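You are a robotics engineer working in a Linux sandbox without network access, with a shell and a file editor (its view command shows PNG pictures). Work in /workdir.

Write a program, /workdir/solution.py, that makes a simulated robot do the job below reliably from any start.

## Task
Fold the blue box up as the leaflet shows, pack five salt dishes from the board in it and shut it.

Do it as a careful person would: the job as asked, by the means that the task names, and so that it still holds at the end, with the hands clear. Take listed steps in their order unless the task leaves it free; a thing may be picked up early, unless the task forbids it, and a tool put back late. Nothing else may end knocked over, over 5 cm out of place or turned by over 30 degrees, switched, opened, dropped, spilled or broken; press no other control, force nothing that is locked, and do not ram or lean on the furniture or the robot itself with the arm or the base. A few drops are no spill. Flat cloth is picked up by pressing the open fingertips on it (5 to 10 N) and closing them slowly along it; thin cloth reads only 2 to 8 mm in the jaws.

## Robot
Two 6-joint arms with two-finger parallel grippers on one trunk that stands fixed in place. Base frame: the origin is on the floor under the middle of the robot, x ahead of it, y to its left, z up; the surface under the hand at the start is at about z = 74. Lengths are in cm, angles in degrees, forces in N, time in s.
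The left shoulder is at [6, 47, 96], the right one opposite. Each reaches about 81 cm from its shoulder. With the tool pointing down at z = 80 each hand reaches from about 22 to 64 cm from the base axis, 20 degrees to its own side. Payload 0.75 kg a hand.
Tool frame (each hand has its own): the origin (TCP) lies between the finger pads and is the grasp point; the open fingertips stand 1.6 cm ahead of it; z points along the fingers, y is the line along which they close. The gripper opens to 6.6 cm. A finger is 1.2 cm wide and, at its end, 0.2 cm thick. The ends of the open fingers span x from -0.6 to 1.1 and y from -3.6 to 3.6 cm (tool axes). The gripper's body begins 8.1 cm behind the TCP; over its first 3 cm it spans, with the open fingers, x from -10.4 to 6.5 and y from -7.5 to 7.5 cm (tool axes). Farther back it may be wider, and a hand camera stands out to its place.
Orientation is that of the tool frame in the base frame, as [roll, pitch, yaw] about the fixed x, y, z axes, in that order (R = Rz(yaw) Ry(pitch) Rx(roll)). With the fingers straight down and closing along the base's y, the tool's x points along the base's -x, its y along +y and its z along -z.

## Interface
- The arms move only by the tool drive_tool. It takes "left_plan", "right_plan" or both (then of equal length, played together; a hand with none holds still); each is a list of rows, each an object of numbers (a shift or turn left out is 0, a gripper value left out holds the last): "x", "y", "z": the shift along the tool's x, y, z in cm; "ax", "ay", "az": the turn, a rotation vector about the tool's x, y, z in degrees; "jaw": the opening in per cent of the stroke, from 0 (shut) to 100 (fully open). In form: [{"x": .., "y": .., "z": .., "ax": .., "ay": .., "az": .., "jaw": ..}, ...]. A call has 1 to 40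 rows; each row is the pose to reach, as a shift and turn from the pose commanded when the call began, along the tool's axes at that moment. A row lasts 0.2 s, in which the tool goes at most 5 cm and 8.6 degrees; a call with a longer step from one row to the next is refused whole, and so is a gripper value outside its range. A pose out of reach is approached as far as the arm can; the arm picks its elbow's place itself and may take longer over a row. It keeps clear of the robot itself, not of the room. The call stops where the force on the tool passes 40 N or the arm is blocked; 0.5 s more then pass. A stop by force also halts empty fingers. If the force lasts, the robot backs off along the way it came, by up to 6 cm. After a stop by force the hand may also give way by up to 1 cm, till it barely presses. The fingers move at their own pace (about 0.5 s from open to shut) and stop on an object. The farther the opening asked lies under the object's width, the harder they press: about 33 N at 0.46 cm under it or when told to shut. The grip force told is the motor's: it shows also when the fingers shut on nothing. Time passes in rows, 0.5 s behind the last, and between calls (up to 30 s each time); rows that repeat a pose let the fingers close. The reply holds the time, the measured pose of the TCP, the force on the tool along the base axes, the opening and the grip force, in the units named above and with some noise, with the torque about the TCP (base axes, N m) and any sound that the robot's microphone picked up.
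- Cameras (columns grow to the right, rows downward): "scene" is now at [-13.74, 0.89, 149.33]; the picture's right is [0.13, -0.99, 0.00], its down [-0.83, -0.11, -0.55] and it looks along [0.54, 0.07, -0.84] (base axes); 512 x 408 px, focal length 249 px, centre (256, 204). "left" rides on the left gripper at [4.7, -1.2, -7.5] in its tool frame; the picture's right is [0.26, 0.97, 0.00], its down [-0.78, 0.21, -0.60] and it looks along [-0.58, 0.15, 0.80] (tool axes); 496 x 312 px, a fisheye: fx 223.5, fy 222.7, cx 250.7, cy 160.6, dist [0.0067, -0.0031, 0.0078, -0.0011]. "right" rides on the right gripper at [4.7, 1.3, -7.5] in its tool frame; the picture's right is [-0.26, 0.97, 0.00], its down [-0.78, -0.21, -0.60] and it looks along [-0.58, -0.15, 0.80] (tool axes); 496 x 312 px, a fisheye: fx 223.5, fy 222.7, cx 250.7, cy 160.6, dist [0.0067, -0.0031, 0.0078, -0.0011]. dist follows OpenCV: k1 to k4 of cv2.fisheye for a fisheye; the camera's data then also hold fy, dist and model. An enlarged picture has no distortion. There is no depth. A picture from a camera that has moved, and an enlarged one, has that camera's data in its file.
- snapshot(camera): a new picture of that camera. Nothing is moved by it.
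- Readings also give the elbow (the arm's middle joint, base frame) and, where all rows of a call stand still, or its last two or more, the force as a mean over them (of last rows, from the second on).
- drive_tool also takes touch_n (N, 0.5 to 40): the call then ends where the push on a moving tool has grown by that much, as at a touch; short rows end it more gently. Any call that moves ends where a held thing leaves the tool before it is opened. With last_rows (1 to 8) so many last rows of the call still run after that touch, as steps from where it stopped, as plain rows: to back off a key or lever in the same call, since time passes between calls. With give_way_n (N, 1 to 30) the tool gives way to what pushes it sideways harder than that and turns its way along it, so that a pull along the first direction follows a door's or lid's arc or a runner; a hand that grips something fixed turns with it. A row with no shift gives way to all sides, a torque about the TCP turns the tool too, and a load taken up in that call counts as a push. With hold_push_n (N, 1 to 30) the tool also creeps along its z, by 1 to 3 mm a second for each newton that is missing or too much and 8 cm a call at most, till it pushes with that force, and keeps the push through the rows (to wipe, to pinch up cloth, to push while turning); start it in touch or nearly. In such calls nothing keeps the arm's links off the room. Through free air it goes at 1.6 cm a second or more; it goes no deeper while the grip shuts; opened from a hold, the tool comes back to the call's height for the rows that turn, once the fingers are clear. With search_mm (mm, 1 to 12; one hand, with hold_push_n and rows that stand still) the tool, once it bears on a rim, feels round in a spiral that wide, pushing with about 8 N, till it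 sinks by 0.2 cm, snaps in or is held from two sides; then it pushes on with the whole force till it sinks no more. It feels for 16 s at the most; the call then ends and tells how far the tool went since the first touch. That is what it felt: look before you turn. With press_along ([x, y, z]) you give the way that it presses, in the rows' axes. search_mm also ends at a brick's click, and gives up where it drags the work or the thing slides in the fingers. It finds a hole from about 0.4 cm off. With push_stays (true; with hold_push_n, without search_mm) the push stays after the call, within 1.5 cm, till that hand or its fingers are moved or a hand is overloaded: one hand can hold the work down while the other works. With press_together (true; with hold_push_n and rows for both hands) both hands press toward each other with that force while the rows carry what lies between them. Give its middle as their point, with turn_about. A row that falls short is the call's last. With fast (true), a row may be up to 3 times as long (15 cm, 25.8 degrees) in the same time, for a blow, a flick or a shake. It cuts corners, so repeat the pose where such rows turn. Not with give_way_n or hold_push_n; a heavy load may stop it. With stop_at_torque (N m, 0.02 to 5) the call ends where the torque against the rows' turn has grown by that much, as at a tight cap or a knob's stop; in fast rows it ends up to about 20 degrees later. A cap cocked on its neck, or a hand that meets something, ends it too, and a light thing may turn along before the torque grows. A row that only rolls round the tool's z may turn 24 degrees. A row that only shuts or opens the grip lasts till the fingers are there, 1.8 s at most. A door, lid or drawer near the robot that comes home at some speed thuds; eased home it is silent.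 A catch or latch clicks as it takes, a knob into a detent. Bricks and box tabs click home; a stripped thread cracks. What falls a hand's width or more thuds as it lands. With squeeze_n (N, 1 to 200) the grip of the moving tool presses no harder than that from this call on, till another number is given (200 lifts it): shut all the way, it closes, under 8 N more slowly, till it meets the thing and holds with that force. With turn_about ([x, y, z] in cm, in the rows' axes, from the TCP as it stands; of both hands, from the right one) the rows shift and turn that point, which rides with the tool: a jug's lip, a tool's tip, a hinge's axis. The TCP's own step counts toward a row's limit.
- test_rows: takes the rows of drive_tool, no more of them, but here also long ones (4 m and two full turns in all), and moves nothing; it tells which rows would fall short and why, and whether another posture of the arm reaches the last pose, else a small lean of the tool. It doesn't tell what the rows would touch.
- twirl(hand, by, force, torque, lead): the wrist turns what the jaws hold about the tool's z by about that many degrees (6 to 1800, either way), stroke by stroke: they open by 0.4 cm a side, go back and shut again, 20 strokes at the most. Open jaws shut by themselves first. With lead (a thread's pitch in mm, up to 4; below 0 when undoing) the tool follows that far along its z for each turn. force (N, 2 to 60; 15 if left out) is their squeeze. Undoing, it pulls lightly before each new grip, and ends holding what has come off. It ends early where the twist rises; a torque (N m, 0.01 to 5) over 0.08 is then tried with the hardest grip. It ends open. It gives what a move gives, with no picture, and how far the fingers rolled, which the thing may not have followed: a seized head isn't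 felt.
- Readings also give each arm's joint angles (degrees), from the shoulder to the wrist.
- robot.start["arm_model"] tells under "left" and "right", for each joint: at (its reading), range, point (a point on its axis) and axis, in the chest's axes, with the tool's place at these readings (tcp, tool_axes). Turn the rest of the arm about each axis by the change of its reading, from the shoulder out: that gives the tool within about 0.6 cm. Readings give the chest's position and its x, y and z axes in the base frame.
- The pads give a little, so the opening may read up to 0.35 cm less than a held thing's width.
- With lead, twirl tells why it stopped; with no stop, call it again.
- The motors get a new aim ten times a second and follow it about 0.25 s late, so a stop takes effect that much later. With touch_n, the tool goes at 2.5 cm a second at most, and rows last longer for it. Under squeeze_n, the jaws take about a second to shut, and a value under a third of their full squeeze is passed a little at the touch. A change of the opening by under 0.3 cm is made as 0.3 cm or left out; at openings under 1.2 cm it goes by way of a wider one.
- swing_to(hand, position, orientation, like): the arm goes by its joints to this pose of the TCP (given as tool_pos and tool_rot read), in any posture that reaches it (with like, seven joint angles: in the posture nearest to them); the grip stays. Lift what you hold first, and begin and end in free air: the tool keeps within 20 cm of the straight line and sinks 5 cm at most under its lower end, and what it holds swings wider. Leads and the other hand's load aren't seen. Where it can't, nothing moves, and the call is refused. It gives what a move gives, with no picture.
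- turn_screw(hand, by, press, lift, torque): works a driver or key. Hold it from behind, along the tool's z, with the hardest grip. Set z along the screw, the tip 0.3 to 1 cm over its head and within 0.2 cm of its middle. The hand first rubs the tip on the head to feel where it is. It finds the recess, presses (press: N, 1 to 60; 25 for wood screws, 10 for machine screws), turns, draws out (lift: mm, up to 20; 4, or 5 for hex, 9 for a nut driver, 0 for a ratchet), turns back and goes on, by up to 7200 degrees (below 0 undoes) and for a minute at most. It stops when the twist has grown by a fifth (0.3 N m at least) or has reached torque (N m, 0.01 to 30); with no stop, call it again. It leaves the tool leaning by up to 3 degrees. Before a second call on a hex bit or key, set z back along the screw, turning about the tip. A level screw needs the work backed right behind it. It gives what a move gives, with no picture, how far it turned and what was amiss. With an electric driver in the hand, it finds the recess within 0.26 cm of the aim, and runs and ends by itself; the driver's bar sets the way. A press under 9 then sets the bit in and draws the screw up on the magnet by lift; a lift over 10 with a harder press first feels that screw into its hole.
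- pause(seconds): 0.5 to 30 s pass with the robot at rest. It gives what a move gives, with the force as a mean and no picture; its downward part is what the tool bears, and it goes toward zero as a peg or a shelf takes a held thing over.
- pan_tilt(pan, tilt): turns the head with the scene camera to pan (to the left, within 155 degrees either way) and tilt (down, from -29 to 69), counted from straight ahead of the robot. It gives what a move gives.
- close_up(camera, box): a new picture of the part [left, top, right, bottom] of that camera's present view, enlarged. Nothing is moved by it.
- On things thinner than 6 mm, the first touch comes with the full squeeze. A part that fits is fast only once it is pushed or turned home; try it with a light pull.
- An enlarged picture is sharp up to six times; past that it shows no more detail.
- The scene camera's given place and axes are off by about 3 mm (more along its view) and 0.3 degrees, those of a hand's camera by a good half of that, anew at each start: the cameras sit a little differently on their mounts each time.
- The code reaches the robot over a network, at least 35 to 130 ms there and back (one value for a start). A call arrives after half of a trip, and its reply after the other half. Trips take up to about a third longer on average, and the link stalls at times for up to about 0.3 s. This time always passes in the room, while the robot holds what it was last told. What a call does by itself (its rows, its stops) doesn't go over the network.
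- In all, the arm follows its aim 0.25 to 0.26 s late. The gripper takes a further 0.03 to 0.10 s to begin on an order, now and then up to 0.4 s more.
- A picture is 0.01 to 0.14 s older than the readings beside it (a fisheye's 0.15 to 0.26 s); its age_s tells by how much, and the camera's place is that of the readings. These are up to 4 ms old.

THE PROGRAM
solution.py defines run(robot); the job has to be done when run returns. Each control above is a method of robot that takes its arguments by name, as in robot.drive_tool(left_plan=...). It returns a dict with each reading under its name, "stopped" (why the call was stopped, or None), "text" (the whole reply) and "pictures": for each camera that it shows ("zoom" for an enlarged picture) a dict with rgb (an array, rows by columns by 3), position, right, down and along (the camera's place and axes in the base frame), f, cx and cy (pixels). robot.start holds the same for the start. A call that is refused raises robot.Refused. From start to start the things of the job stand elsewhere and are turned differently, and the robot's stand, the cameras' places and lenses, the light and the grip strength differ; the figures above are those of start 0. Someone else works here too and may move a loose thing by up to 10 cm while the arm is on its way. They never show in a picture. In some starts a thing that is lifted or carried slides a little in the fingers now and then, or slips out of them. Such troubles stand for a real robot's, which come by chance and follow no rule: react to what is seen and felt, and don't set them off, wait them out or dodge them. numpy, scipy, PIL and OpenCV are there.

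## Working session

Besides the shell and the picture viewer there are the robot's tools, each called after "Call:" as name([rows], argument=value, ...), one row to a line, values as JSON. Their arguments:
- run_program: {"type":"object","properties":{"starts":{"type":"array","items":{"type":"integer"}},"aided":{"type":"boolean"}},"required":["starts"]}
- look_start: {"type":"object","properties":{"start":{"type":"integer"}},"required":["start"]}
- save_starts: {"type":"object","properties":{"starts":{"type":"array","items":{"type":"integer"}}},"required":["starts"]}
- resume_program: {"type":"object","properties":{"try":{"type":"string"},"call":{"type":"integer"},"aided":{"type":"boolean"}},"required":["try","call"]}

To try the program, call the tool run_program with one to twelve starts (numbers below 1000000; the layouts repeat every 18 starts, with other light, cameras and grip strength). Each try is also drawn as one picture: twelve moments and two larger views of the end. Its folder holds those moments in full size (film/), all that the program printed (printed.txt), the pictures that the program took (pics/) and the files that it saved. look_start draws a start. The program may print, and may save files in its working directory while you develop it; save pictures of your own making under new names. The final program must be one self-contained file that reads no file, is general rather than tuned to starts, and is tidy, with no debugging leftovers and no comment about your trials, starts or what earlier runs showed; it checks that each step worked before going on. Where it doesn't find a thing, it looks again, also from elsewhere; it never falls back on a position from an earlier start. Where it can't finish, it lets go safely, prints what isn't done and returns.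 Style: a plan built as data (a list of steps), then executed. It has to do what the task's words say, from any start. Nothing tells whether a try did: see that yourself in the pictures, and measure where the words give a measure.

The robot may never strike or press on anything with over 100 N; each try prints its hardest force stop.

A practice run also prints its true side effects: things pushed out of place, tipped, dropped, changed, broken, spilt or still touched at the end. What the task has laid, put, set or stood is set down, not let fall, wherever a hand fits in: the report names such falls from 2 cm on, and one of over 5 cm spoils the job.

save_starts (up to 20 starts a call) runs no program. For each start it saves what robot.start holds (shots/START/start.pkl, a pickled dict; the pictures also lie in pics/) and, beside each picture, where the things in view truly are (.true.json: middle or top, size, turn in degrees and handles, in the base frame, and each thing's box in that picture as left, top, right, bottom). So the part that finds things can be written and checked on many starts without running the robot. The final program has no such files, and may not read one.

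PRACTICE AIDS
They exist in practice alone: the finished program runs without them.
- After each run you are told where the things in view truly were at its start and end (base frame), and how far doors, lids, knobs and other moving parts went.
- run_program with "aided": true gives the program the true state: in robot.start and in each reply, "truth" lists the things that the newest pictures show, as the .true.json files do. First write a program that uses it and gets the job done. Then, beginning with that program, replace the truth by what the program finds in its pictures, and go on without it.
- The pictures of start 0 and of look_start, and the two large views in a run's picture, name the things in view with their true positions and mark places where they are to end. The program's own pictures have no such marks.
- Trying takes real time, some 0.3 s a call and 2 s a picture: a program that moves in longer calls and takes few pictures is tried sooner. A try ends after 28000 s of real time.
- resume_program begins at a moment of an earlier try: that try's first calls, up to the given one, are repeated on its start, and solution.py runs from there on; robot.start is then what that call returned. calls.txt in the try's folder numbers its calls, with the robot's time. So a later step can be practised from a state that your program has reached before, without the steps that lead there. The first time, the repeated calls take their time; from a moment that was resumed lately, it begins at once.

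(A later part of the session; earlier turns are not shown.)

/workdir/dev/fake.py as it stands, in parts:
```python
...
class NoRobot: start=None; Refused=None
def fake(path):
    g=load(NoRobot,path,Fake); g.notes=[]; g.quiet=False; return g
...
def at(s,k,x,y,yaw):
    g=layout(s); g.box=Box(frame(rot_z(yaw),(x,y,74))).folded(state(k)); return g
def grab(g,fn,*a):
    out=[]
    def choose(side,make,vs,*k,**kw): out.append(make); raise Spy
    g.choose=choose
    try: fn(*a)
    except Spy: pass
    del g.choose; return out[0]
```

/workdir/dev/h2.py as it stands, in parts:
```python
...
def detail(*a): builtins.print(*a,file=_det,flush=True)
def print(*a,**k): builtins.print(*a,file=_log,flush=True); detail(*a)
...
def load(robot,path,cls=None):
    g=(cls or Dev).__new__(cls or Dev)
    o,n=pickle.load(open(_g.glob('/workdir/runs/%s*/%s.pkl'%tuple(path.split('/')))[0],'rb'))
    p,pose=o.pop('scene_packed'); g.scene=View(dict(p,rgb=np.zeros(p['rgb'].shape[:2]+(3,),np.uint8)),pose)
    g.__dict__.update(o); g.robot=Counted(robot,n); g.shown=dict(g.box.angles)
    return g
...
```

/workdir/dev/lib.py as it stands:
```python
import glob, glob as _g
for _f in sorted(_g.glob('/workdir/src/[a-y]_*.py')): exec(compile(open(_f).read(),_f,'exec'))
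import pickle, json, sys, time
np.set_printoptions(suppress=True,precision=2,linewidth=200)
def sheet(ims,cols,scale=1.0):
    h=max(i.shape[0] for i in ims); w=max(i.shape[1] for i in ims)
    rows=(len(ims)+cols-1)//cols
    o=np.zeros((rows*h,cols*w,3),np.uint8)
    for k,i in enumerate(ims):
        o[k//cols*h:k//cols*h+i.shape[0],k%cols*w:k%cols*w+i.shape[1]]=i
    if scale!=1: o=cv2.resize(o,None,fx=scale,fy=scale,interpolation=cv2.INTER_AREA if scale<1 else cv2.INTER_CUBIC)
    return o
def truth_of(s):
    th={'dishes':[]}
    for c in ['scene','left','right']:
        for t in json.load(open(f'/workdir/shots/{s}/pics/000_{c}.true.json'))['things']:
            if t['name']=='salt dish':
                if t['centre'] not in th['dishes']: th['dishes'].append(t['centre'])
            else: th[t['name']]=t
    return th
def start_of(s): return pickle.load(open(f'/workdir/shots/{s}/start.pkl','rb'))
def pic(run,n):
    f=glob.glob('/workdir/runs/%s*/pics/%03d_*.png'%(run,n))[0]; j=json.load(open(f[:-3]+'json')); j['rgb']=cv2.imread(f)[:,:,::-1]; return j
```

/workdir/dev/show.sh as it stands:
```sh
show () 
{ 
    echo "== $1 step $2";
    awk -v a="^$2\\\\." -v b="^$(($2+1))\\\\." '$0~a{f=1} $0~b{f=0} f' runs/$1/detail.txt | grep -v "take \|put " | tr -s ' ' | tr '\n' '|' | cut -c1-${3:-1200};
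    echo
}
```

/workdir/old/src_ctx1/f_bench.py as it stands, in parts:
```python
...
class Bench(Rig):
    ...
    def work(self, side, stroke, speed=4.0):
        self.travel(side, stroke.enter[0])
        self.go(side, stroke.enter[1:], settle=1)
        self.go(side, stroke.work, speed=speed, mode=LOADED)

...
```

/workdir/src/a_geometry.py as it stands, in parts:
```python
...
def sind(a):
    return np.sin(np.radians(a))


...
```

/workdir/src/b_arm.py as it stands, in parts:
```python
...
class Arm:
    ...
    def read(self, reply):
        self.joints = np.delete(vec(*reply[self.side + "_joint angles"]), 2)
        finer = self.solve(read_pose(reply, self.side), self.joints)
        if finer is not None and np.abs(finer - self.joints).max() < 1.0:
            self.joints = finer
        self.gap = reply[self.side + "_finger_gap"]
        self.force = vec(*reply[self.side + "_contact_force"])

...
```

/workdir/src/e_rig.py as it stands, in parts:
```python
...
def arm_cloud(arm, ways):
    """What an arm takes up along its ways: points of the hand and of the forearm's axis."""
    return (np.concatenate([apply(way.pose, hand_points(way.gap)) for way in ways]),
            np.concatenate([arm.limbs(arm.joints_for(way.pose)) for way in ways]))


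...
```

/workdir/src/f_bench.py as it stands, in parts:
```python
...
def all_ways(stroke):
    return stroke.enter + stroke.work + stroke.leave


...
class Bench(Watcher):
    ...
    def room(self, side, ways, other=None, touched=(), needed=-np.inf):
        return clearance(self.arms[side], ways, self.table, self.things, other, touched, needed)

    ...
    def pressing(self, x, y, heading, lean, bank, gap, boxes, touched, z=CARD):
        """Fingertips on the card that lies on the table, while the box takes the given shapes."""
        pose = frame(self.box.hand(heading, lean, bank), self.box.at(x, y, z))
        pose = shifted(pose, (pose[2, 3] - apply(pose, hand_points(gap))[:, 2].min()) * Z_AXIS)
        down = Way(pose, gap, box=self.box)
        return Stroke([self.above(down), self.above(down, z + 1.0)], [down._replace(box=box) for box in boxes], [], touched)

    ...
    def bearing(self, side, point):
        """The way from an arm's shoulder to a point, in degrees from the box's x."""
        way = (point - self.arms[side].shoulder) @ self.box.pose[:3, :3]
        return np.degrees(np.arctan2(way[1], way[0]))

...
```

View /workdir/v/a.png

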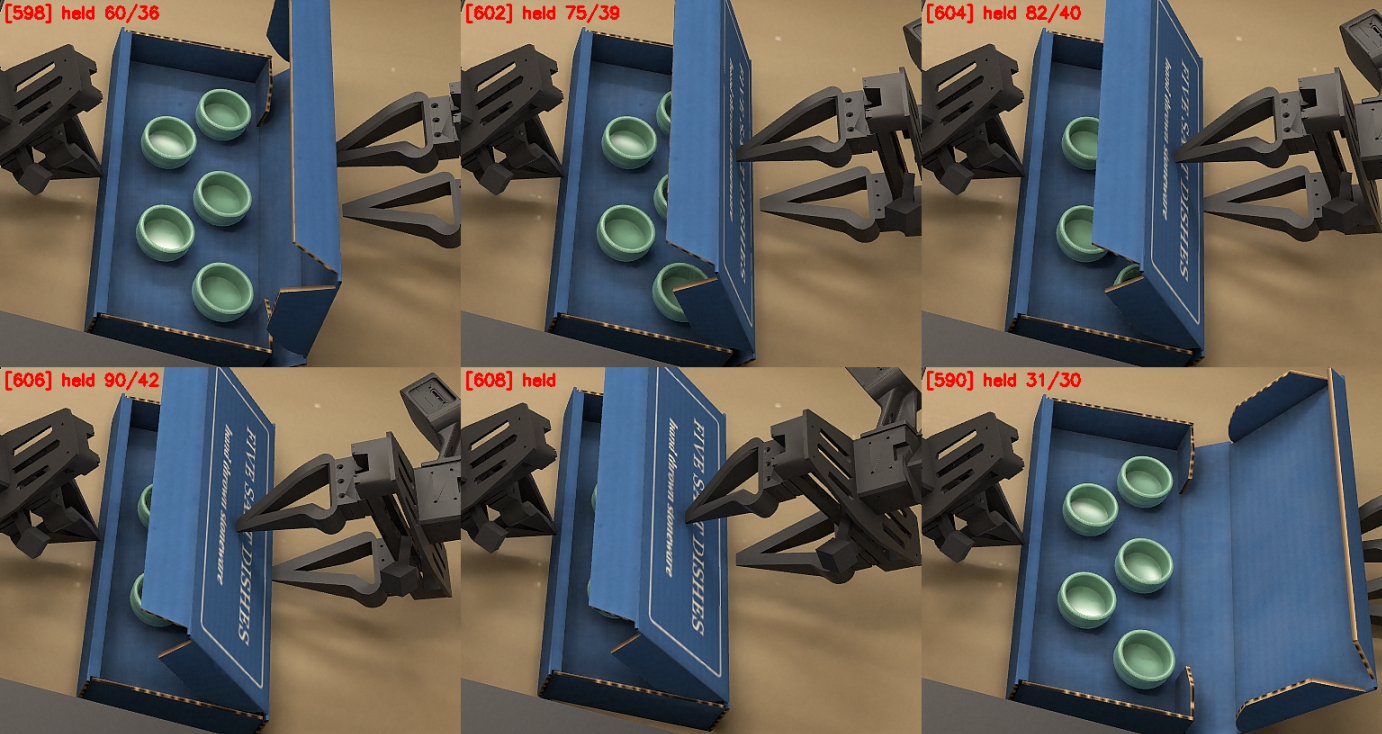

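```bash
cd /workdir; export OMP_NUM_THREADS=1; cat > dev/jam.py <<'EOF'
import sys; sys.path.insert(0,'/workdir/dev')
exec(open('/workdir/dev/lib.py').read())
import glob,pickle,re
for r in sys.argv[1:]:
  for f in sorted(glob.glob('/workdir/runs/%s_*/s23.pkl'%r)):
    d=f.rsplit('/',1)[0]
    try: o,n=pickle.load(open(f,'rb'))
    except Exception as e: print(d,e); continue
    k=o.get('known',{}); t=open(d+'/detail.txt').read()
    m=re.findall(r'lower (60|70) (\S+) (\S+)',t)
    A=lambda n:k.get(n,np.nan)
    def over(s): return 3.85*sind(A(s+' side')-90)+1.6*sind(90-A(s+' wing'))
    print(d[-11:],'rs %.1f rw %.1f | ls %.1f lw %.1f | rbe %.0f lbe %.0f | over R %.2f L %.2f'%(A('right side'),A('right wing'),A('left side'),A('left wing'),A('right back ear'),A('left back ear'),over('right'),over('left')),m[:2], 'JAM' if m and float(m[0][1])>0.4 else '')
EOF
python3 dev/jam.py 099 102 115
```

```text
099_start23 rs 91.8 rw 89.9 | ls 90.0 lw 90.0 | rbe 87 lbe 85 | over R 0.12 L 0.00 [('60', '-0.17', '2.0'), ('70', '-0.12', '2.0')] 
099_start24 rs 91.7 rw 92.4 | ls 89.7 lw 88.7 | rbe 87 lbe 85 | over R 0.05 L 0.02 [('60', '-0.27', '2.0'), ('70', '-0.22', '2.0')] 
099_start25 rs 90.2 rw 89.3 | ls 90.6 lw 87.6 | rbe 89 lbe 86 | over R 0.03 L 0.11 [('60', '-0.13', '2.0'), ('70', '0.03', '2.0')] 
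099_start26 rs 91.7 rw 92.8 | ls 90.2 lw 89.7 | rbe 87 lbe 85 | over R 0.04 L 0.02 [('60', '0.89', '2.0'), ('70', '1.34', '12')] JAM
099_start30 rs 91.4 rw 90.7 | ls 90.0 lw 87.4 | rbe 89 lbe 85 | over R 0.07 L 0.07 [('60', '-0.18', '2.0'), ('70', '-0.02', '2.0')] 
099_start32 rs 91.8 rw 90.4 | ls 90.1 lw 92.8 | rbe 89 lbe 85 | over R 0.11 L -0.07 [('60', '0.04', '2.0'), ('70', '-0.08', '2.0')] 
099_start33 rs 91.9 rw 88.8 | ls 91.0 lw 87.9 | rbe 89 lbe 86 | over R 0.16 L 0.13 [('60', '-0.14', '2.0'), ('70', '0.05', '2.0')] 
099_start35 rs 91.8 rw 90.7 | ls 90.4 lw 89.3 | rbe 90 lbe 86 | over R 0.10 L 0.05 [('60', '-0.11', '2.0'), ('70', '0.07', '2.0')] 
099_start45 rs 91.7 rw 89.8 | ls 89.2 lw 88.7 | rbe 87 lbe 83 | over R 0.12 L -0.02 [('60', '0.05', '2.0'), ('70', '-0.05', '2.0')] 
102_start36 rs 90.1 rw 91.9 | ls 89.4 lw 89.3 | rbe 89 lbe 85 | over R -0.05 L -0.02 [('60', '-0.17', '2.0'), ('70', '0.0', '4.1')] 
102_start37 rs 91.8 rw 89.4 | ls 90.6 lw 88.7 | rbe 89 lbe 87 | over R 0.14 L 0.08 [('60', '-0.13', '2.0'), ('70', '-0.04', '3.6')] 
102_start38 rs 90.3 rw 89.0 | ls 90.2 lw 88.6 | rbe 87 lbe 87 | over R 0.05 L 0.05 [('60', '-0.01', '2.0'), ('70', '-0.01', '2.0')] 
102_start39 rs 91.8 rw 92.7 | ls 90.5 lw 87.9 | rbe 87 lbe 85 | over R 0.05 L 0.09 [('60', '-0.2', '2.0'), ('70', '-0.08', '2.0')] 
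102_start40 rs 91.6 rw 91.3 | ls 90.3 lw 90.2 | rbe 90 lbe 88 | over R 0.07 L 0.01 [('60', '0.71', '2.0'), ('70', '1.12', '10')] JAM
102_start42 rs 91.8 rw 89.0 | ls 90.3 lw 91.5 | rbe 88 lbe 86 | over R 0.15 L -0.02 [('60', '-0.02', '2.0'), ('70', '-0.17', '2.0')] 
102_start44 rs 91.9 rw 89.4 | ls 90.4 lw 87.9 | rbe 90 lbe 85 | over R 0.14 L 0.09 [('60', '0.67', '2.0'), ('70', '0.19', '10')] JAM
102_start47 rs 91.8 rw 91.4 | ls 90.3 lw 87.9 | rbe 87 lbe 87 | over R 0.08 L 0.08 [('60', '-0.1', '2.0'), ('70', '0.12', '2.0')] 
102_start49 rs 90.1 rw 89.9 | ls 88.9 lw 88.6 | rbe 89 lbe 88 | over R 0.01 L -0.03 [('60', '0.06', '2.0'), ('70', '0.06', '6.2')] 
115_start54 rs 91.7 rw 92.9 | ls 88.5 lw 88.5 | rbe 89 lbe 78 | over R 0.03 L -0.06 [('60', '0.87', '2.0'), ('70', '1.05', '10')] JAM
115_start55 rs 91.8 rw 90.7 | ls 90.8 lw 88.1 | rbe 89 lbe 86 | over R 0.10 L 0.11 [('60', '-0.13', '2.0'), ('70', '0.06', '2.0')] 
115_start56 rs 91.8 rw 89.2 | ls 91.4 lw 89.6 | rbe 89 lbe 86 | over R 0.14 L 0.11 [('60', '0.67', '2.0'), ('70', '-0.09', '7.4')] JAM
115_start57 rs 91.9 rw 91.2 | ls 90.6 lw 87.4 | rbe 87 lbe 86 | over R 0.09 L 0.11 [('60', '-0.2', '2.0'), ('70', '-0.09', '2.0')] 
115_start58 rs 91.5 rw 92.1 | ls 90.8 lw 88.4 | rbe 89 lbe 88 | over R 0.04 L 0.10 [('60', '-0.09', '2.0'), ('70', '-0.09', '2.0')] 
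115_start59 rs 91.8 rw 88.2 | ls 91.7 lw 89.1 | rbe 89 lbe 87 | over R 0.17 L 0.14 [('60', '0.93', '2.0'), ('60', '1.03', '2.0')] JAM
115_start61 rs 91.9 rw 89.6 | ls 90.7 lw 87.7 | rbe 90 lbe 86 | over R 0.14 L 0.11 [('60', '-0.09', '2.0'), ('70', '0.01', '2.0')] 
115_start63 rs 90.7 rw 90.2 | ls 90.1 lw 87.1 | rbe 88 lbe 85 | over R 0.04 L 0.09 [('60', '-0.09', '2.0'), ('70', '0.09', '2.0')] 
115_start64 rs 90.4 rw 91.0 | ls 90.2 lw 87.9 | rbe 90 lbe 86 | over R -0.00 L 0.07 [('60', '-0.15', '2.0'), ('70', '0.04', '2.0')] 
115_start66 rs 91.8 rw 92.3 | ls 91.0 lw 88.6 | rbe 89 lbe 88 | over R 0.06 L 0.11 [('60', '-0.22', '2.0'), ('70', '0.04', '2.0')] 
115_start67 rs 91.3 rw 90.5 | ls 89.6 lw 88.3 | rbe 90 lbe 84 | over R 0.07 L 0.02 [('60', '-0.05', '2.0'), ('70', '0.01', '5.8')] 
```

Call:
resume_program(try="115_start54", call=580, aided=true)

```text
start 54: the program ran to its end; ended at 1310 s after 39 calls; force stops 4, the hardest at 44 N; side effects: none; picture: runs/117_start54/film.png
truly, at the start (base frame, cm): blue box middle [29.3, -13.1, 74.1], turned -102.0 degrees; salt dish middle [41.1, 11.5, 76.4], turned -103.0 degrees; blue box inside top [29.5, -13.1, 74.3], turned -102.0 degrees; salt dish middle [31.0, 21.6, 76.4], turned -103.0 degrees; salt dish middle [46.6, 18.1, 76.4], turned -103.0 degrees; salt dish middle [33.3, 13.3, 76.4], turned -103.0 degrees; salt dish middle [38.8, 19.8, 76.4], turned -103.0 degrees; blue box back wall middle [37.2, -14.7, 74.1], turned to -0.0 degrees (shut 90.0, open 0.0); blue box lid middle [44.7, -16.2, 74.1], turned to -0.0 degrees (shut 90.0, open 0.0); blue box left back ear middle [40.2, 0.1, 74.1], turned to 0.0 degrees (shut 90.0, open 0.0); blue box left lid wing middle [47.8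, -2.5, 74.1], turned to 0.0 degrees (shut 90.0, open 0.0); blue box lid flap middle [51.7, -17.7, 74.1], turned to -0.0 degrees (shut 90.0, open 0.0); board middle [38.0, 16.1, 74.6], turned -103.0 degrees; blue box left side middle [32.4, 1.7, 74.1], turned to 0.0 degrees (shut 90.0, open 0.0); blue box right lid wing middle [42.1, -30.1, 74.1], turned to 0.0 degrees (shut 90.0, open 0.0); blue box right back ear middle [34.1, -29.5, 74.1], turned to 0.0 degrees (shut 90.0, open 0.0)
truly, at the end (base frame, cm): blue box middle [35.9, -13.4, 74.1], turned -177.0 degrees; salt dish middle [44.1, -14.3, 75.5], turned -164.0 degrees; blue box inside top [35.9, -13.6, 74.3], turned -177.0 degrees; salt dish middle [35.8, -16.1, 75.5], turned -144.0 degrees; salt dish middle [26.8, -14.3, 75.5], turned 146.0 degrees; salt dish middle [39.8, -11.8, 75.5], turned -161.0 degrees; salt dish middle [31.4, -12.0, 75.5], turned -153.0 degrees; blue box lid flap middle [36.3, -22.3, 87.5], turned to 63.4 degrees (shut 90.0, open 0.0); blue box lid middle [36.4, -23.5, 81.1], turned to 68.6 degrees (shut 90.0, open 0.0); blue box wall top middle [35.6, -7.6, 78.1], turned to 84.0 degrees (shut 90.0, open 0.0); blue box right lid wing middle [23.7, -22.7, 81.4], turned to 92.9 degrees (shut 90.0, open 0.0); blue box front wall middle [35.5, -7.3, 76.1], turned to 89.2 degrees (shut 90.0, open 0.0); blue box inner wall middle [35.6, -8.0, 76.2], turned to 94.9 degrees (shut 90.0, open 0.0); blue box left lid wing middle [49.0, -21.4, 81.4], turned to 88.5 degrees (shut 90.0, open 0.0); blue box back wall middle [36.3, -21.4, 74.8], turned to 19.3 degrees (shut 90.0, open 0.0); blue box right back ear middle [25.3, -19.8, 76.0], turned to 89.8 degrees (shut 90.0, open 0.0)
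truly, parts that move: blue box back wall turns from 90 (shut) to 0 (open) degrees: -0 at the start, -0.5 to 40.8 on the way, 19.3 at the end; blue box lid turns from 90 (shut) to 0 (open) degrees: -0 at the start, -0.1 to 120 on the way, 68.6 at the end; blue box left back ear turns from 90 (shut) to 0 (open) degrees: 0 at the start, -41.8 to 132.8 on the way, 105.1 at the end; blue box left lid wing turns from 90 (shut) to 0 (open) degrees: 0 at the start, -1.5 to 148.7 on the way, 88.5 at the end; blue box lid flap turns from 90 (shut) to 0 (open) degrees: -0 at the start, -16.7 to 112.9 on the way, 63.4 at the end; blue box left side turns from 90 (shut) to 0 (open) degrees: 0 at the start, -0.1 to 149.6 on the way, 88.5 at the end; blue box right lid wing turns from 90 (shut) to 0 (open) degrees: 0 at the start, -1.4 to 156.7 on the way, 92.9 at the end; blue box right back ear turns from 90 (shut) to 0 (open) degrees: 0 at the start, -78.9 to 152.2 on the way, 89.8 at the end
```

```bash
cd /workdir; source dev/show.sh; for k in 4 8 9 14 15 16 17; do show 115_start54 $k 1000; done; cat runs/117_start54/detail.txt | cut -c1-200
```

```text
== 115_start54 step 4
4.fold_side c129| left overbend 1.2 [1.5, 30, 0, 0]| right holder 1.5 [6.6, [0.0, 1.0], 25, 30]| NOTE 140 r6 l force| [149] ls=89 lfe=-21 lbe=-21 ERR lfe -0/-21|

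== 115_start54 step 8
8.fold_ear c216| right ear 0.8 [152, -12, 180]| [230] (30.9 -14.5 -16) lbe=75| [233] ERR lbe 82/75|

== 115_start54 step 9
9.fold_ear c233| right slide 1.5 [0, 0]| [242] (34.4 -16.9 2) | right ear 1.2 [125, -12, 0]| [254] (35.7 -16.3 8) lfe=70| right ear 1.1 [152, 0, 0]| [265] (36.6 -15.5 15) lfe=86|

== 115_start54 step 14
14.raise_back c345| right slide 1.5 [-3, 5]| right swing 0.8 [68, 60, -2, 0]| [356] lid=3| [366] (35.0 -18.8 -63) back=16 lid=64| right swing 1.0 [68, 60, -2, 0]| [376] (34.1 -17.3 -63) ERR tuck 13/1 lid 53/65 back 27/17| right slide 1.5 [-3, 5]| [378] ERR back 27/17 lid 53/65 tuck 12/1| right swing 1.5 [68, 60, -2, 0]| [387] ERR tuck 12/1 lid 54/65| [395] (35.1 -19.3 -65) ERR tuck 12/1| right swing 1.5 [68, 60, -2, 0]| [406] (34.6 -18.1 -65) ERR tuck 24/1 lid 37/65 back 39/17|

== 115_start54 step 15
15.fold_wing c406| right slide 1.5 [-3, 5]| [408] ERR back 39/17 lid 37/65 tuck 23/1| right swing 0.6 [30, 180]| left rest 1.5 [0, 9, 40, -25]| [418] ERR back 36/16 lid 40/65| [435] tuck=-6 rw=93 ERR tuck 20/-6 MISFIT 10|

== 115_start54 step 16
16.fold_wing c435| right swing 0.8 [10, 0]| left rest 1.2 [0, -9, 25, -25]| [439] ERR back 33/15 lid 40/64| [456] lw=88 ERR tuck 20/-6|

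== 115_start54 step 17
17.fold_tuck c456| right turning 1.5 [[115, 45], 4, 0, 0]| left rest 1.4 [90, -9, 25, -25]| [464] top=82 inner=96 ERR tuck 20/-6 lid 37/63 back 36/16| [475] lid=53 tuck=63 ERR lid 47/53|

from 115_start54 1.4
23.shut_lid c580
   right lowering 1.2 [0, 0]
   left guiding 1.5 [15, 0, -90, 45]
  [582] top=84 back=13 lfe=90 rfe=90 rbe=89
  [586] lid=55 tuck=63
  [590] p1 held 31/30 front=89 top=84 inner=95 back=13 lid=57 tuck=63 lfe=90 rfe=90 rw=93 tip [14.17  0.    4.23] F [ 12.  -1. -13.] gap 6.58
  [592] p2 held 38/31 lid=64 tip [13.16 -0.03  4.98] F [ 12.  -0. -12.] gap 6.58
  [594] p3 held 45/33 back=17 lid=72 tip [11.95 -0.03  5.83] F [ 12.  -1. -12.] gap 6.55
  [596] p4 held 53/34 lid=80 tip [10.66 -0.05  6.27] F [ -4.  -3. -10.] gap 6.55
  [598] p5 held 60/36 back=20 lid=87 lbe=78 tip [9.37 0.09 6.51] F [-3. -3. -8.] gap 6.58
  [600] p6 held 67/37 back=24 rbe=89 tip [ 8.07 -0.02  6.57] F [-4. -5. -9.] gap 6.55
  [602] p7 held 75/39 back=28 lbe=105 tip [7.12 0.37 6.83] F [ -9. -19.  14.] gap 6.58
  [604] p8 held 82/40 back=40 lid=82 lw=93 tip [5.84 0.42 6.63] F [-10. -28.  18.] gap 6.58
  NOTE 605 r2 r force
  NOTE 607 r4 r force
  NOTE 609 r6 r force
   trouble the right hand meets too much force
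  [617] (36.1 -13.2 -87) back=19 lid=69 lw=88
Could not shut the lid: the right hand meets too much force.
FAILED shut the lid
```

```bash
cd /workdir; cat dev/fake.py dev/all.py; cat dev/x1.py; cat src/b_arm.py src/c_hand.py
```

```text
"""runs steps against a perfect robot with no physics, to try the planning"""
import sys,os; sys.path.insert(0,'/workdir/dev'); os.chdir('/tmp')
import h2
from h2 import *
h2._log=sys.stdout
from builtins import print
class Fake(Dev):
    calls=rows=looks=0; quiet=True
    def drive(s,side,track,mode):
        a=s.arms[side]; path,gaps,forces=zip(*track); aims=a.aims(path,forces); rows,_=plan_rows(a,aims,gaps); assert len(rows)<=40,len(rows)
        a.command,a.opening,a.push,a.joints,a.gap=a.tool(aims[-1]),gaps[-1],forces[-1],path[-1],(4.0 if gaps[-1]==3.2 else max(0.2,gaps[-1])); s.calls+=1; s.rows+=len(rows); s.heard+='click'; return len(track)
    def wait(s,t): pass
    def peek(s,*a,**k): pass
    def save(s,*a): pass
    def look(s,expect=None):
        s.looks+=1
        if expect:
            s.box=s.box.folded(expect); n=[n for n in s.notes if n[1]=='ear']
            if n: s.box=s.box.folded({list(expect)[0]:settled(n[-1][2][1][0])-2})
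    def note(s,*w):
        s.notes.append(w)
        if not s.quiet: Dev.note(s,*w)
    def count_dishes(s): s.take_stock()
    def carry_out(s,step): Job.carry_out(s,step)
    verbose=True
    def hand_view(s,side): pass
    def zoom(s,*a): pass
    def push_board(s,side,purpose):
        B=s.board; sh=getattr(s,purpose)()
        def fb(v,t,a):
            d=sh*[n for n in s.notes if n[1]=='pushing'][-1][2][1][0]; s.loose=[x+d for x in s.loose]; s.notes.append(('MOVE','board',round(np.linalg.norm(d)))); return shifted(B,d)
        calls=[]
        def near(p):
            if calls: s.board=fb(0,0,0)
            calls.append(1)
        s.find_board_near=near; Job.push_board(s,side,purpose)
    def dishes_in(s,v): return s.loose
    def transfer(s,side,dish,target,*how):
        super().transfer(side,dish,target,*how); s.loose=[d for d in s.loose if d is not dish]; t=target(); s.notes.append(('MOVE',side,how[0]))
        if t[1]>-5: s.loose.append(t)
        else: s.packed.append(apply(inverse(s.box.pose),t))
class NoRobot: start=None; Refused=None
def fake(path):
    g=load(NoRobot,path,Fake); g.notes=[]; g.quiet=False; return g
LAY=pickle.load(open('/workdir/dev/layouts.pkl','rb'))
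def layout(s):
    class R: start=start_of(s)
    g=Fake(R); g.notes=[]; t=truth_of(s); b=t['blue box']
    g.box=Box(frame(rot_z(b['yaw']+90),(*b['centre'][:2],74.0))); g.board,g.leaflet=LAY[s]; g.board=shifted(g.board,(0.5,0,0))
    g.clutter=pickle.load(open('/workdir/dev/clutter.pkl','rb'))[s]; g.loose=[vec(*d[:2],75.2) for d in t['dishes']]; g.take_stock(); g.park_both(); return g
exec(open('/workdir/dev/why.py').read())
def state(k):
    A={}
    for st in PLAN[:k]: A.update(st.expect)
    return A
def at(s,k,x,y,yaw):
    g=layout(s); g.box=Box(frame(rot_z(yaw),(x,y,74))).folded(state(k)); return g
def grab(g,fn,*a):
    out=[]
    def choose(side,make,vs,*k,**kw): out.append(make); raise Spy
    g.choose=choose
    try: fn(*a)
    except Spy: pass
    del g.choose; return out[0]
exec(open('/workdir/dev/fake.py').read())
def one(s):
    g=layout(s); out=['== %d %s'%(s,where(g))]; last=where(g); t0=time.time()
    for k,step in enumerate(PLAN):
        g.notes=[]
        try: g.carry_out(step); err=''
        except Trouble as e:
            err='FAIL %s: %s'%(step.name,e); g.box=g.box.folded(step.expect)
        w=where(g); low=['%s %s %.1f'%(n[0][0],n[1],n[2][0]) for n in g.notes if len(n)==3 and isinstance(n[2],tuple) and n[2][0]<0.45]
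        mv=''.join('%s%d '%(n[1][0],n[2]) for n in g.notes if n[0]=='MOVE' and (n[1]=='board' or n[2]>34))
        txt=' '.join(filter(None,[w if w!=last else '','; '.join(dict.fromkeys(low)),mv,err])); last=w
        if txt: out.append('[%d] %s'%(k,txt))
    return ' '.join(out)+''
if __name__=='__main__':
    import multiprocessing as mp
    with mp.Pool(2) as p:
        for r in p.imap(one,[int(a) for a in sys.argv[1:]] or range(18)): print(r,flush=True)
def job(g):
    try: g.work_through(PLAN)
    except Exception: print(traceback.format_exc()[-900:])
    print('cpu %.0f of %.0f'%(getattr(g,'cpu',0),time.process_time()))
# ---------------------------------------------------------------- the arms

SIDES = ("left", "right")
SIGN = {"left": 1, "right": -1}
UPPER_ARM, FOREARM, WRIST_TO_TCP = vec(6, 0, 30), 30.0, 19.97
JOINT_LOW, JOINT_HIGH = vec(-172, -100, 6, -172, -100, -172), vec(172, 68, 172, 172, 122, 172)
TIP = frame(p=(0.25, 0, 1.6))       # midway between the fingertips, in the tool frame
STROKE = 6.6
STICTION = vec(0.14, 1.2, 0.4, 0.12, 0.27, 0.15)        # by how much a moving joint trails its aim
STIFFNESS = vec(75, 460, 400, 135, 65, 18)              # of the joints, N cm per degree


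def read_pose(reply, side):
    R = Rotation.from_euler("xyz", reply[side + "_tool_rot"], degrees=True).as_matrix()
    return frame(R, reply[side + "_tool_pos"])


def camera_frame(picture):
    axes = np.c_[picture["right"], picture["down"], picture["along"]]
    return frame(Rotation.from_matrix(axes).as_matrix(), picture["position"])


class Arm:
    """One arm: its kinematics, what it was last told, and the errors of its readings."""

    def __init__(self, side, start):
        self.side, self.spin = side, -SIGN[side]
        self.shoulder = vec(*start["arm_model"][side]["point"][1]) + np.round(start["chest position"], 1)
        self.command = read_pose(start, side)
        self.camera = inverse(self.command) @ camera_frame(start["pictures"][side])
        self.offset = np.zeros(6)       # true joint angles less the readings
        self.mount = np.zeros(6)        # true place of the hand camera on its mount
        self.bias = np.zeros(6)         # further lead that the joints need, whichever way they move
        self.drag = np.zeros(6)         # and the part of it that changes with the way
        self.sense = np.zeros(6)        # the way each joint moved last
        self.read(start)
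        self.goal = self.joints         # the readings it was last sent to
        self.push = np.zeros(3)         # the force it was last told to exert
        self.opening = self.gap         # the opening it was last told

    def read(self, reply):
        self.joints = np.delete(vec(*reply[self.side + "_joint angles"]), 2)
        finer = self.solve(read_pose(reply, self.side), self.joints)
        if finer is not None and np.abs(finer - self.joints).max() < 1.0:
            self.joints = finer
        self.gap = reply[self.side + "_finger_gap"]
        self.force = vec(*reply[self.side + "_contact_force"])

    def links(self, q):
        """Elbow, wrist and tool frame at joint angles q."""
        R = rot_z(self.spin * q[0]) @ rot_y(q[1])
        elbow = self.shoulder + R @ UPPER_ARM
        R = R @ rot_y(q[2]) @ rot_z(self.spin * q[3])
        wrist = elbow + FOREARM * R[:, 2]
        R = R @ rot_y(q[4]) @ rot_z(self.spin * q[5])
        return elbow, wrist, frame(R, wrist + WRIST_TO_TCP * R[:, 2])

    def tool(self, q):
        return self.links(q)[2]

    def solve(self, T, near=None):
        """Joint angles for a tool frame, or None where it is out of reach."""
        w = T[:3, 3] - WRIST_TO_TCP * T[:3, 2] - self.shoulder
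        a, b, d = np.linalg.norm(UPPER_ARM), FOREARM, np.linalg.norm(w)
        if not abs(a - b) < d < a + b:
            return None
        heading, crank = np.degrees(np.arctan2(w[1], w[0])), np.degrees(np.arctan2(UPPER_ARM[0], UPPER_ARM[2]))
        lift = np.degrees(np.arctan2(np.hypot(w[0], w[1]), w[2]) - np.arccos((a * a + d * d - b * b) / (2 * a * d))) - crank
        bend = 180 - np.degrees(np.arccos((a * a + b * b - d * d) / (2 * a * b))) + crank
        M = (rot_z(heading) @ rot_y(lift + bend)).T @ T[:3, :3]
        roll, pitch, twist = np.degrees([np.arctan2(M[1, 2], M[0, 2]), np.arccos(np.clip(M[2, 2], -1, 1)),
                                         np.arctan2(M[2, 1], -M[2, 0])])
        if near is not None and abs(wrap(self.spin * roll - near[3])) > 90:
            roll, pitch, twist = roll + 180, -pitch, twist + 180
        return vec(self.spin * heading, lift, bend, wrap(self.spin * roll), pitch, wrap(self.spin * twist))

    def tip(self, q=None):
        """The true frame of the fingertips."""
        return self.tool((self.joints if q is None else q) + self.offset) @ TIP

    def joints_for(self, tip, near=None):
        """The readings at which the fingertips truly are in this frame."""
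        q = self.solve(tip @ inverse(TIP), near)
        return None if q is None else q - self.offset

    def eye(self, q):
        """The true frame of the hand camera at the readings q."""
        return self.tool(q + self.offset) @ self.camera @ nudge(self.mount)

    def limbs(self, q):
        """Points along the forearm."""
        elbow, wrist, _ = self.links(q)
        return np.linspace(wrist, elbow, 9)

    def ease(self, q):
        """How far the arm is from its limits and its singular postures; 0 at the limit, 1 or more when at ease."""
        span = np.linalg.norm(self.links(q)[1] - self.shoulder)
        return min((59 - span) / 2, (span - 18) / 4, (q[4] - 10) / 6, (q - JOINT_LOW).min() / 4,
                   (JOINT_HIGH - q).min() / 4)

    def resign(self):
        """Take the present posture as the one that was asked for."""
        self.command, self.sense = self.tool(self.joints), np.zeros(6)

    def give(self, q, force):
        """By how much the aims must lead for the fingertips to push with this force."""
        if not np.any(force):
            return np.zeros(6)
        slope = np.array([self.tip(q + d)[:3, 3] - self.tip(q - d)[:3, 3] for d in 0.5 * np.eye(6)])
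        return np.degrees(slope @ force) / STIFFNESS

    def lead(self, q):
        """By how much the aims must lead against friction and sag; the shoulder's share grows with the reach."""
        reach = np.linalg.norm((self.links(q)[1] - self.shoulder)[:2]) - 45
        shoulder = (0.019 * self.sense[1] - 0.027) * reach - 0.35
        return self.sense * (STICTION + self.drag) + self.bias + vec(0, shoulder, 0, 0, 0, 0)

    def aims(self, path, forces):
        """Motor aims along a path of readings."""
        aims, turned = [], self.joints
        for q, force in zip(path, forces):
            step = q - turned
            moves = (step * self.sense > 0) | (np.abs(step) > 0.08)
            self.sense = np.where(moves, np.sign(step), self.sense)
            turned = np.where(moves, q, turned)
            aims.append(q + self.lead(q) + self.give(q, force))
        self.goal = path[-1]
        return aims

    def learn(self, before, joints):
        """Take up what is left between goal and reading, in the given joints."""
        left = np.clip(self.goal - self.joints, -1.0, 1.0)
        telling = (np.abs(self.joints - before) > 0.1) | (left * self.sense > 0)
        left = left * telling * joints
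        self.bias += 0.5 * left
        self.drag = np.clip(self.drag + 0.2 * left * self.sense, -0.5 * STICTION, 0.5 * STICTION)


def hand(heading, lean=0.0, bank=0.0):
    """Fingers down, the hand camera looking toward `heading`; the fingertips lead that way by `lean`
    and to its left by `bank`."""
    return rot_z(heading) @ rot_y(-lean) @ rot((bank, 0, 0)) @ np.diag([-1.0, 1, -1])


# ---------------------------------------------------------------- the hand's shape, in the fingertips' frame

def finger_section(depth, count):
    """Points across the finger on the +y side, its inner face at y = 0."""
    return [(x, y, -depth) for x in np.linspace(-0.5 - 0.37 * depth, 0.5 + 0.21 * depth, count)
            for y in (0.096 * depth, 0.15 + 0.42 * depth)]


def block(x0, x1, y0, y1, z0, z1, spacing=1.4):
    """Points on the faces of a block."""
    low, high = vec(x0, y0, z0), vec(x1, y1, z1)
    axes = [np.linspace(a, b, int(np.ceil((b - a) / spacing)) + 1) for a, b in zip(low, high)]
    points = np.stack(np.meshgrid(*axes), -1).reshape(-1, 3)
    return points[((points == low) | (points == high)).any(1)]


def planes(points):
    return np.unique(ConvexHull(points).equations.round(6), axis=0)


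def outside(solid, points):
    """How far the points are at least from a convex solid; negative inside it."""
    return (points @ solid[:, :3].T + solid[:, 3]).max(1)


FINGER = np.concatenate([finger_section(depth, 7) for depth in np.arange(0, 7, 0.12)])
FINGER_COARSE = np.concatenate([finger_section(depth, 3) for depth in np.linspace(0, 8.8, 9)])
BODY_PARTS = [block(-4, 2.6, -7.5, 7.5, -11.4, -8.8), block(2.6, 6.2, -2.8, 2.8, -11, -8.6),
              block(-11.6, -2.5, -2.2, 2.2, -15.3, -11), block(-2.8, 2.8, -3.2, 3.2, -22, -11.4, 2.0)]
BODY = np.concatenate(BODY_PARTS)
FINGER_SOLID, BODY_SOLIDS = planes(FINGER_COARSE), [planes(part) for part in BODY_PARTS]
LINK_RADIUS = 3.2


def finger(which, gap, points=FINGER):
    return (points + vec(0, gap / 2, 0)) * vec(1, which, 1)


def hand_points(gap):
    return np.r_[finger(1, gap, FINGER_COARSE), finger(-1, gap, FINGER_COARSE), BODY]


def hand_distance(pose, gap, points):
    """How far each point is from the fingers and from the rest of a hand."""
    local = apply(inverse(pose), points)
    body = np.min([outside(solid, local) for solid in BODY_SOLIDS], 0)
    local[:, 1] = np.abs(local[:, 1]) - gap / 2
    return outside(FINGER_SOLID, local), body


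def touching(box, name, spot, R, which, gap, face=-1):
    """The frame of the fingertips at which one finger, its tip over a spot of a panel, just touches the panel's
    outer (-1) or inner (1) face. R is the hand's orientation in the room."""
    panel = box.frames()[name]
    local = inverse(panel) @ frame(R)
    local[:3, 3] = vec(*spot, 0) - local[:3, 1] * which * gap / 2
    points = apply(local, finger(which, gap))
    nearest = (face * points[on_panel(name, points), 2]).min()
    local[2, 3] += (1 + face) * CARD / 2 - face * nearest
    return panel @ local
```

```bash
cd /workdir; export OMP_NUM_THREADS=1 OPENBLAS_NUM_THREADS=1; cat > /tmp/t1.py <<'EOF'
exec(open('/workdir/dev/fake.py').read())
for lay,pose in ((1,(34.4,-17,8)),(0,(35,-17,2)),(5,(35,-18.5,0)),(3,(34,-20,2))):
  for k,end in ((8,'back'),(9,'front')):
    g=at(lay,k,*pose); g.quiet=True
    ear=grab(g,g.fold_ear,'left',end)
    v=g.choose('right',ear,product((152,144,125,100),(0,-12,12),(0,180)),enough=0.65); stroke=ear(*v)
    other=arm_cloud(g.arms['right'],all_ways(stroke)[::2]+stroke.work[-1:]); boxes=[w.box for w in stroke.work[::-4]]
    res=[]
    spots=[(x,y) for x in (-13,-11,-8,-4,0,4,8,12,16,20) for y in (11,7,3,-1,-5)]
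    for spot in spots:
        best=(-9,None)
        for gap,turn,lean in product((STROKE,3.5),(0,25,-25,50,-50),(12,24,30,36,42,0)):
            st=g.pressing(*spot,g.bearing('left',g.box.at(*spot,0))+turn,lean,0,gap,boxes,('floor','front','top','inner','back','lid','left wing','tuck'))
            r=g.room('left',all_ways(st),other,st.touched,best[0])
            if r>best[0]: best=r,(gap,turn,lean)
            if r>=1.5: break
        res.append((round(best[0],1),spot,best[1]))
    print(lay,pose,end,v,g.notes[-1][2][0].round(1)); print('   ',[r for r in sorted(res,key=lambda r:-r[0]) if r[0]>-0.3][:9])
EOF
time python3 /tmp/t1.py
```

```text
1 (34.4, -17, 8) back (125, 0, 0) 0.9
    []
1 (34.4, -17, 8) front (152, 0, 0) 0.7
    [(1.5, (16, 11), (6.6, 0, 30)), (1.5, (20, 11), (6.6, 0, 36)), (np.float64(1.3), (12, 11), (6.6, -50, 36)), (np.float64(1.1), (16, 7), (6.6, 0, 42)), (np.float64(0.9), (12, 7), (3.5, -25, 36)), (np.float64(0.4), (20, 7), (6.6, 0, 42)), (np.float64(0.1), (8, 11), (6.6, -50, 42))]Traceback (most recent call last):
  File "/tmp/t1.py", line 18, in <module>
    print(lay,pose,end,v,g.notes[-1][2][0].round(1)); print('   ',[r for r in sorted(res,key=lambda r:-r[0]) if r[0]>-0.3][:9])
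                         ^^^^^^^^^^^^^^^^^^^^^^^
AttributeError: 'float' object has no attribute 'round'

real	0m47.922s
user	0m44.839s
sys	0m0.242s
```

```bash
cd /workdir; export OMP_NUM_THREADS=1 OPENBLAS_NUM_THREADS=1; cat dev/why.py; cat > /tmp/t1.py <<'EOF'
exec(open('/workdir/dev/fake.py').read())
import multiprocessing as mp
def one(a):
    lay,pose=a; out=[]
    g=at(lay,8,*pose); g.quiet=True
    ear=grab(g,g.fold_ear,'left','back')
    for v in product((152,),(0,-12,12),(0,180)):
        stroke=ear(*v); r0=g.room('right',all_ways(stroke),None,stroke.touched)
        if r0<0: out.append('  %s %.1f'%(v,r0)); continue
        other=arm_cloud(g.arms['right'],all_ways(stroke)[::2]+stroke.work[-1:]); boxes=[w.box for w in stroke.work[::-4]]
        res=[]
        spots=[(x,y) for x in (-13.5,-11,-8,-4) for y in (11,7,3,-1,-5,-9)]
        for spot in spots:
            best=(-3,None)
            for gap,turn,lean in product((STROKE,),(0,25,-25,50,-50),(12,24,36,42,50)):
                st=g.pressing(*spot,g.bearing('left',g.box.at(*spot,0))+turn,lean,0,gap,boxes,('floor','front','top','inner','back','lid','left wing','tuck'))
                r=g.room('left',all_ways(st),other,st.touched,best[0])
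                if r>best[0]: best=r,(gap,turn,lean)
                if r>=1.5: break
            res.append((round(float(best[0]),1),spot,best[1]))
        out.append('  %s %.1f %s'%(v,r0,[r for r in sorted(res,key=lambda r:-r[0])][:4]))
    return '%s %s\n'%(lay,pose)+'\n'.join(out)
with mp.Pool(2) as p:
    for r in p.imap(one,((1,(34.4,-17,8)),(0,(35,-17,2)),(5,(35,-18.5,0)),(3,(34,-20,2)))): print(r)
EOF
time python3 /tmp/t1.py
```

```text
def why(g,side,ways,other=None,touched=()):
    arm=g.arms[side]
    for k,way in enumerate(ways):
        q=arm.joints_for(way.pose)
        if q is None: print(k,'no IK'); continue
        limbs, points = arm.limbs(q), apply(way.pose, hand_points(way.gap))
        d=dict(ease=1.5*arm.ease(q),plate=np.maximum(points[:, 0] - PLATE_EDGE, points[:, 2] - PLATE_TOP).min() - 0.7,table=points[-len(BODY):, 2].min() - g.table)
        d['things']=np.min(hand_distance(way.pose, way.gap, g.things))
        if other is not None:
            d['other']=np.min(hand_distance(way.pose, way.gap, other[0])); d['olimb']=np.min(hand_distance(way.pose, way.gap, other[1])) - LINK_RADIUS
        if way.box is not None:
            card, meant = way.box.points(touched); fingers, body = hand_distance(way.pose, way.gap, card)
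            d['body']=body.min(); d['fing']=fingers[~meant].min()+(1.0 if touched else 0)
        bad={k:round(float(v),1) for k,v in d.items() if v<1}
        if bad: print(k,q.round(),bad)
class Spy(Exception): pass
def spy(g,fn,*a,variants=None,nth=0):
    """show why the nth choose of a step fails"""
    real=g.choose; n=[0]
    def choose(side,make,vs,other=None,enough=1.0,least=-0.3):
        if n[0]<nth: n[0]+=1; return real(side,make,vs,other,enough,least)
        vs=list(vs)
        for v in (variants or vs[:1]):
            s=make(*v); print('variant',v); why(g,side,all_ways(s),other,s.touched)
        raise Spy
    g.choose=choose
    try: fn(*a)
    except Spy: pass
    del g.choose
1 (34.4, -17, 8)
  (152, 0, 0) -1.7
  (152, 0, 180) -2.3
  (152, -12, 0) -inf
  (152, -12, 180) -1.9
  (152, 12, 0) -1.9
  (152, 12, 180) -2.8
0 (35, -17, 2)
  (152, 0, 0) -2.9
  (152, 0, 180) -2.3
  (152, -12, 0) -inf
  (152, -12, 180) -2.4
  (152, 12, 0) -2.9
  (152, 12, 180) -inf
5 (35, -18.5, 0)
  (152, 0, 0) -2.7
  (152, 0, 180) -2.2
  (152, -12, 0) -2.6
  (152, -12, 180) -2.2
  (152, 12, 0) -2.7
  (152, 12, 180) -1.9
3 (34, -20, 2)
  (152, 0, 0) -2.7
  (152, 0, 180) -3.0
  (152, -12, 0) -2.5
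  (152, -12, 180) -2.9
  (152, 12, 0) -2.7
  (152, 12, 180) -2.7
real	0m2.060s
user	0m2.363s
sys	0m0.172s
```

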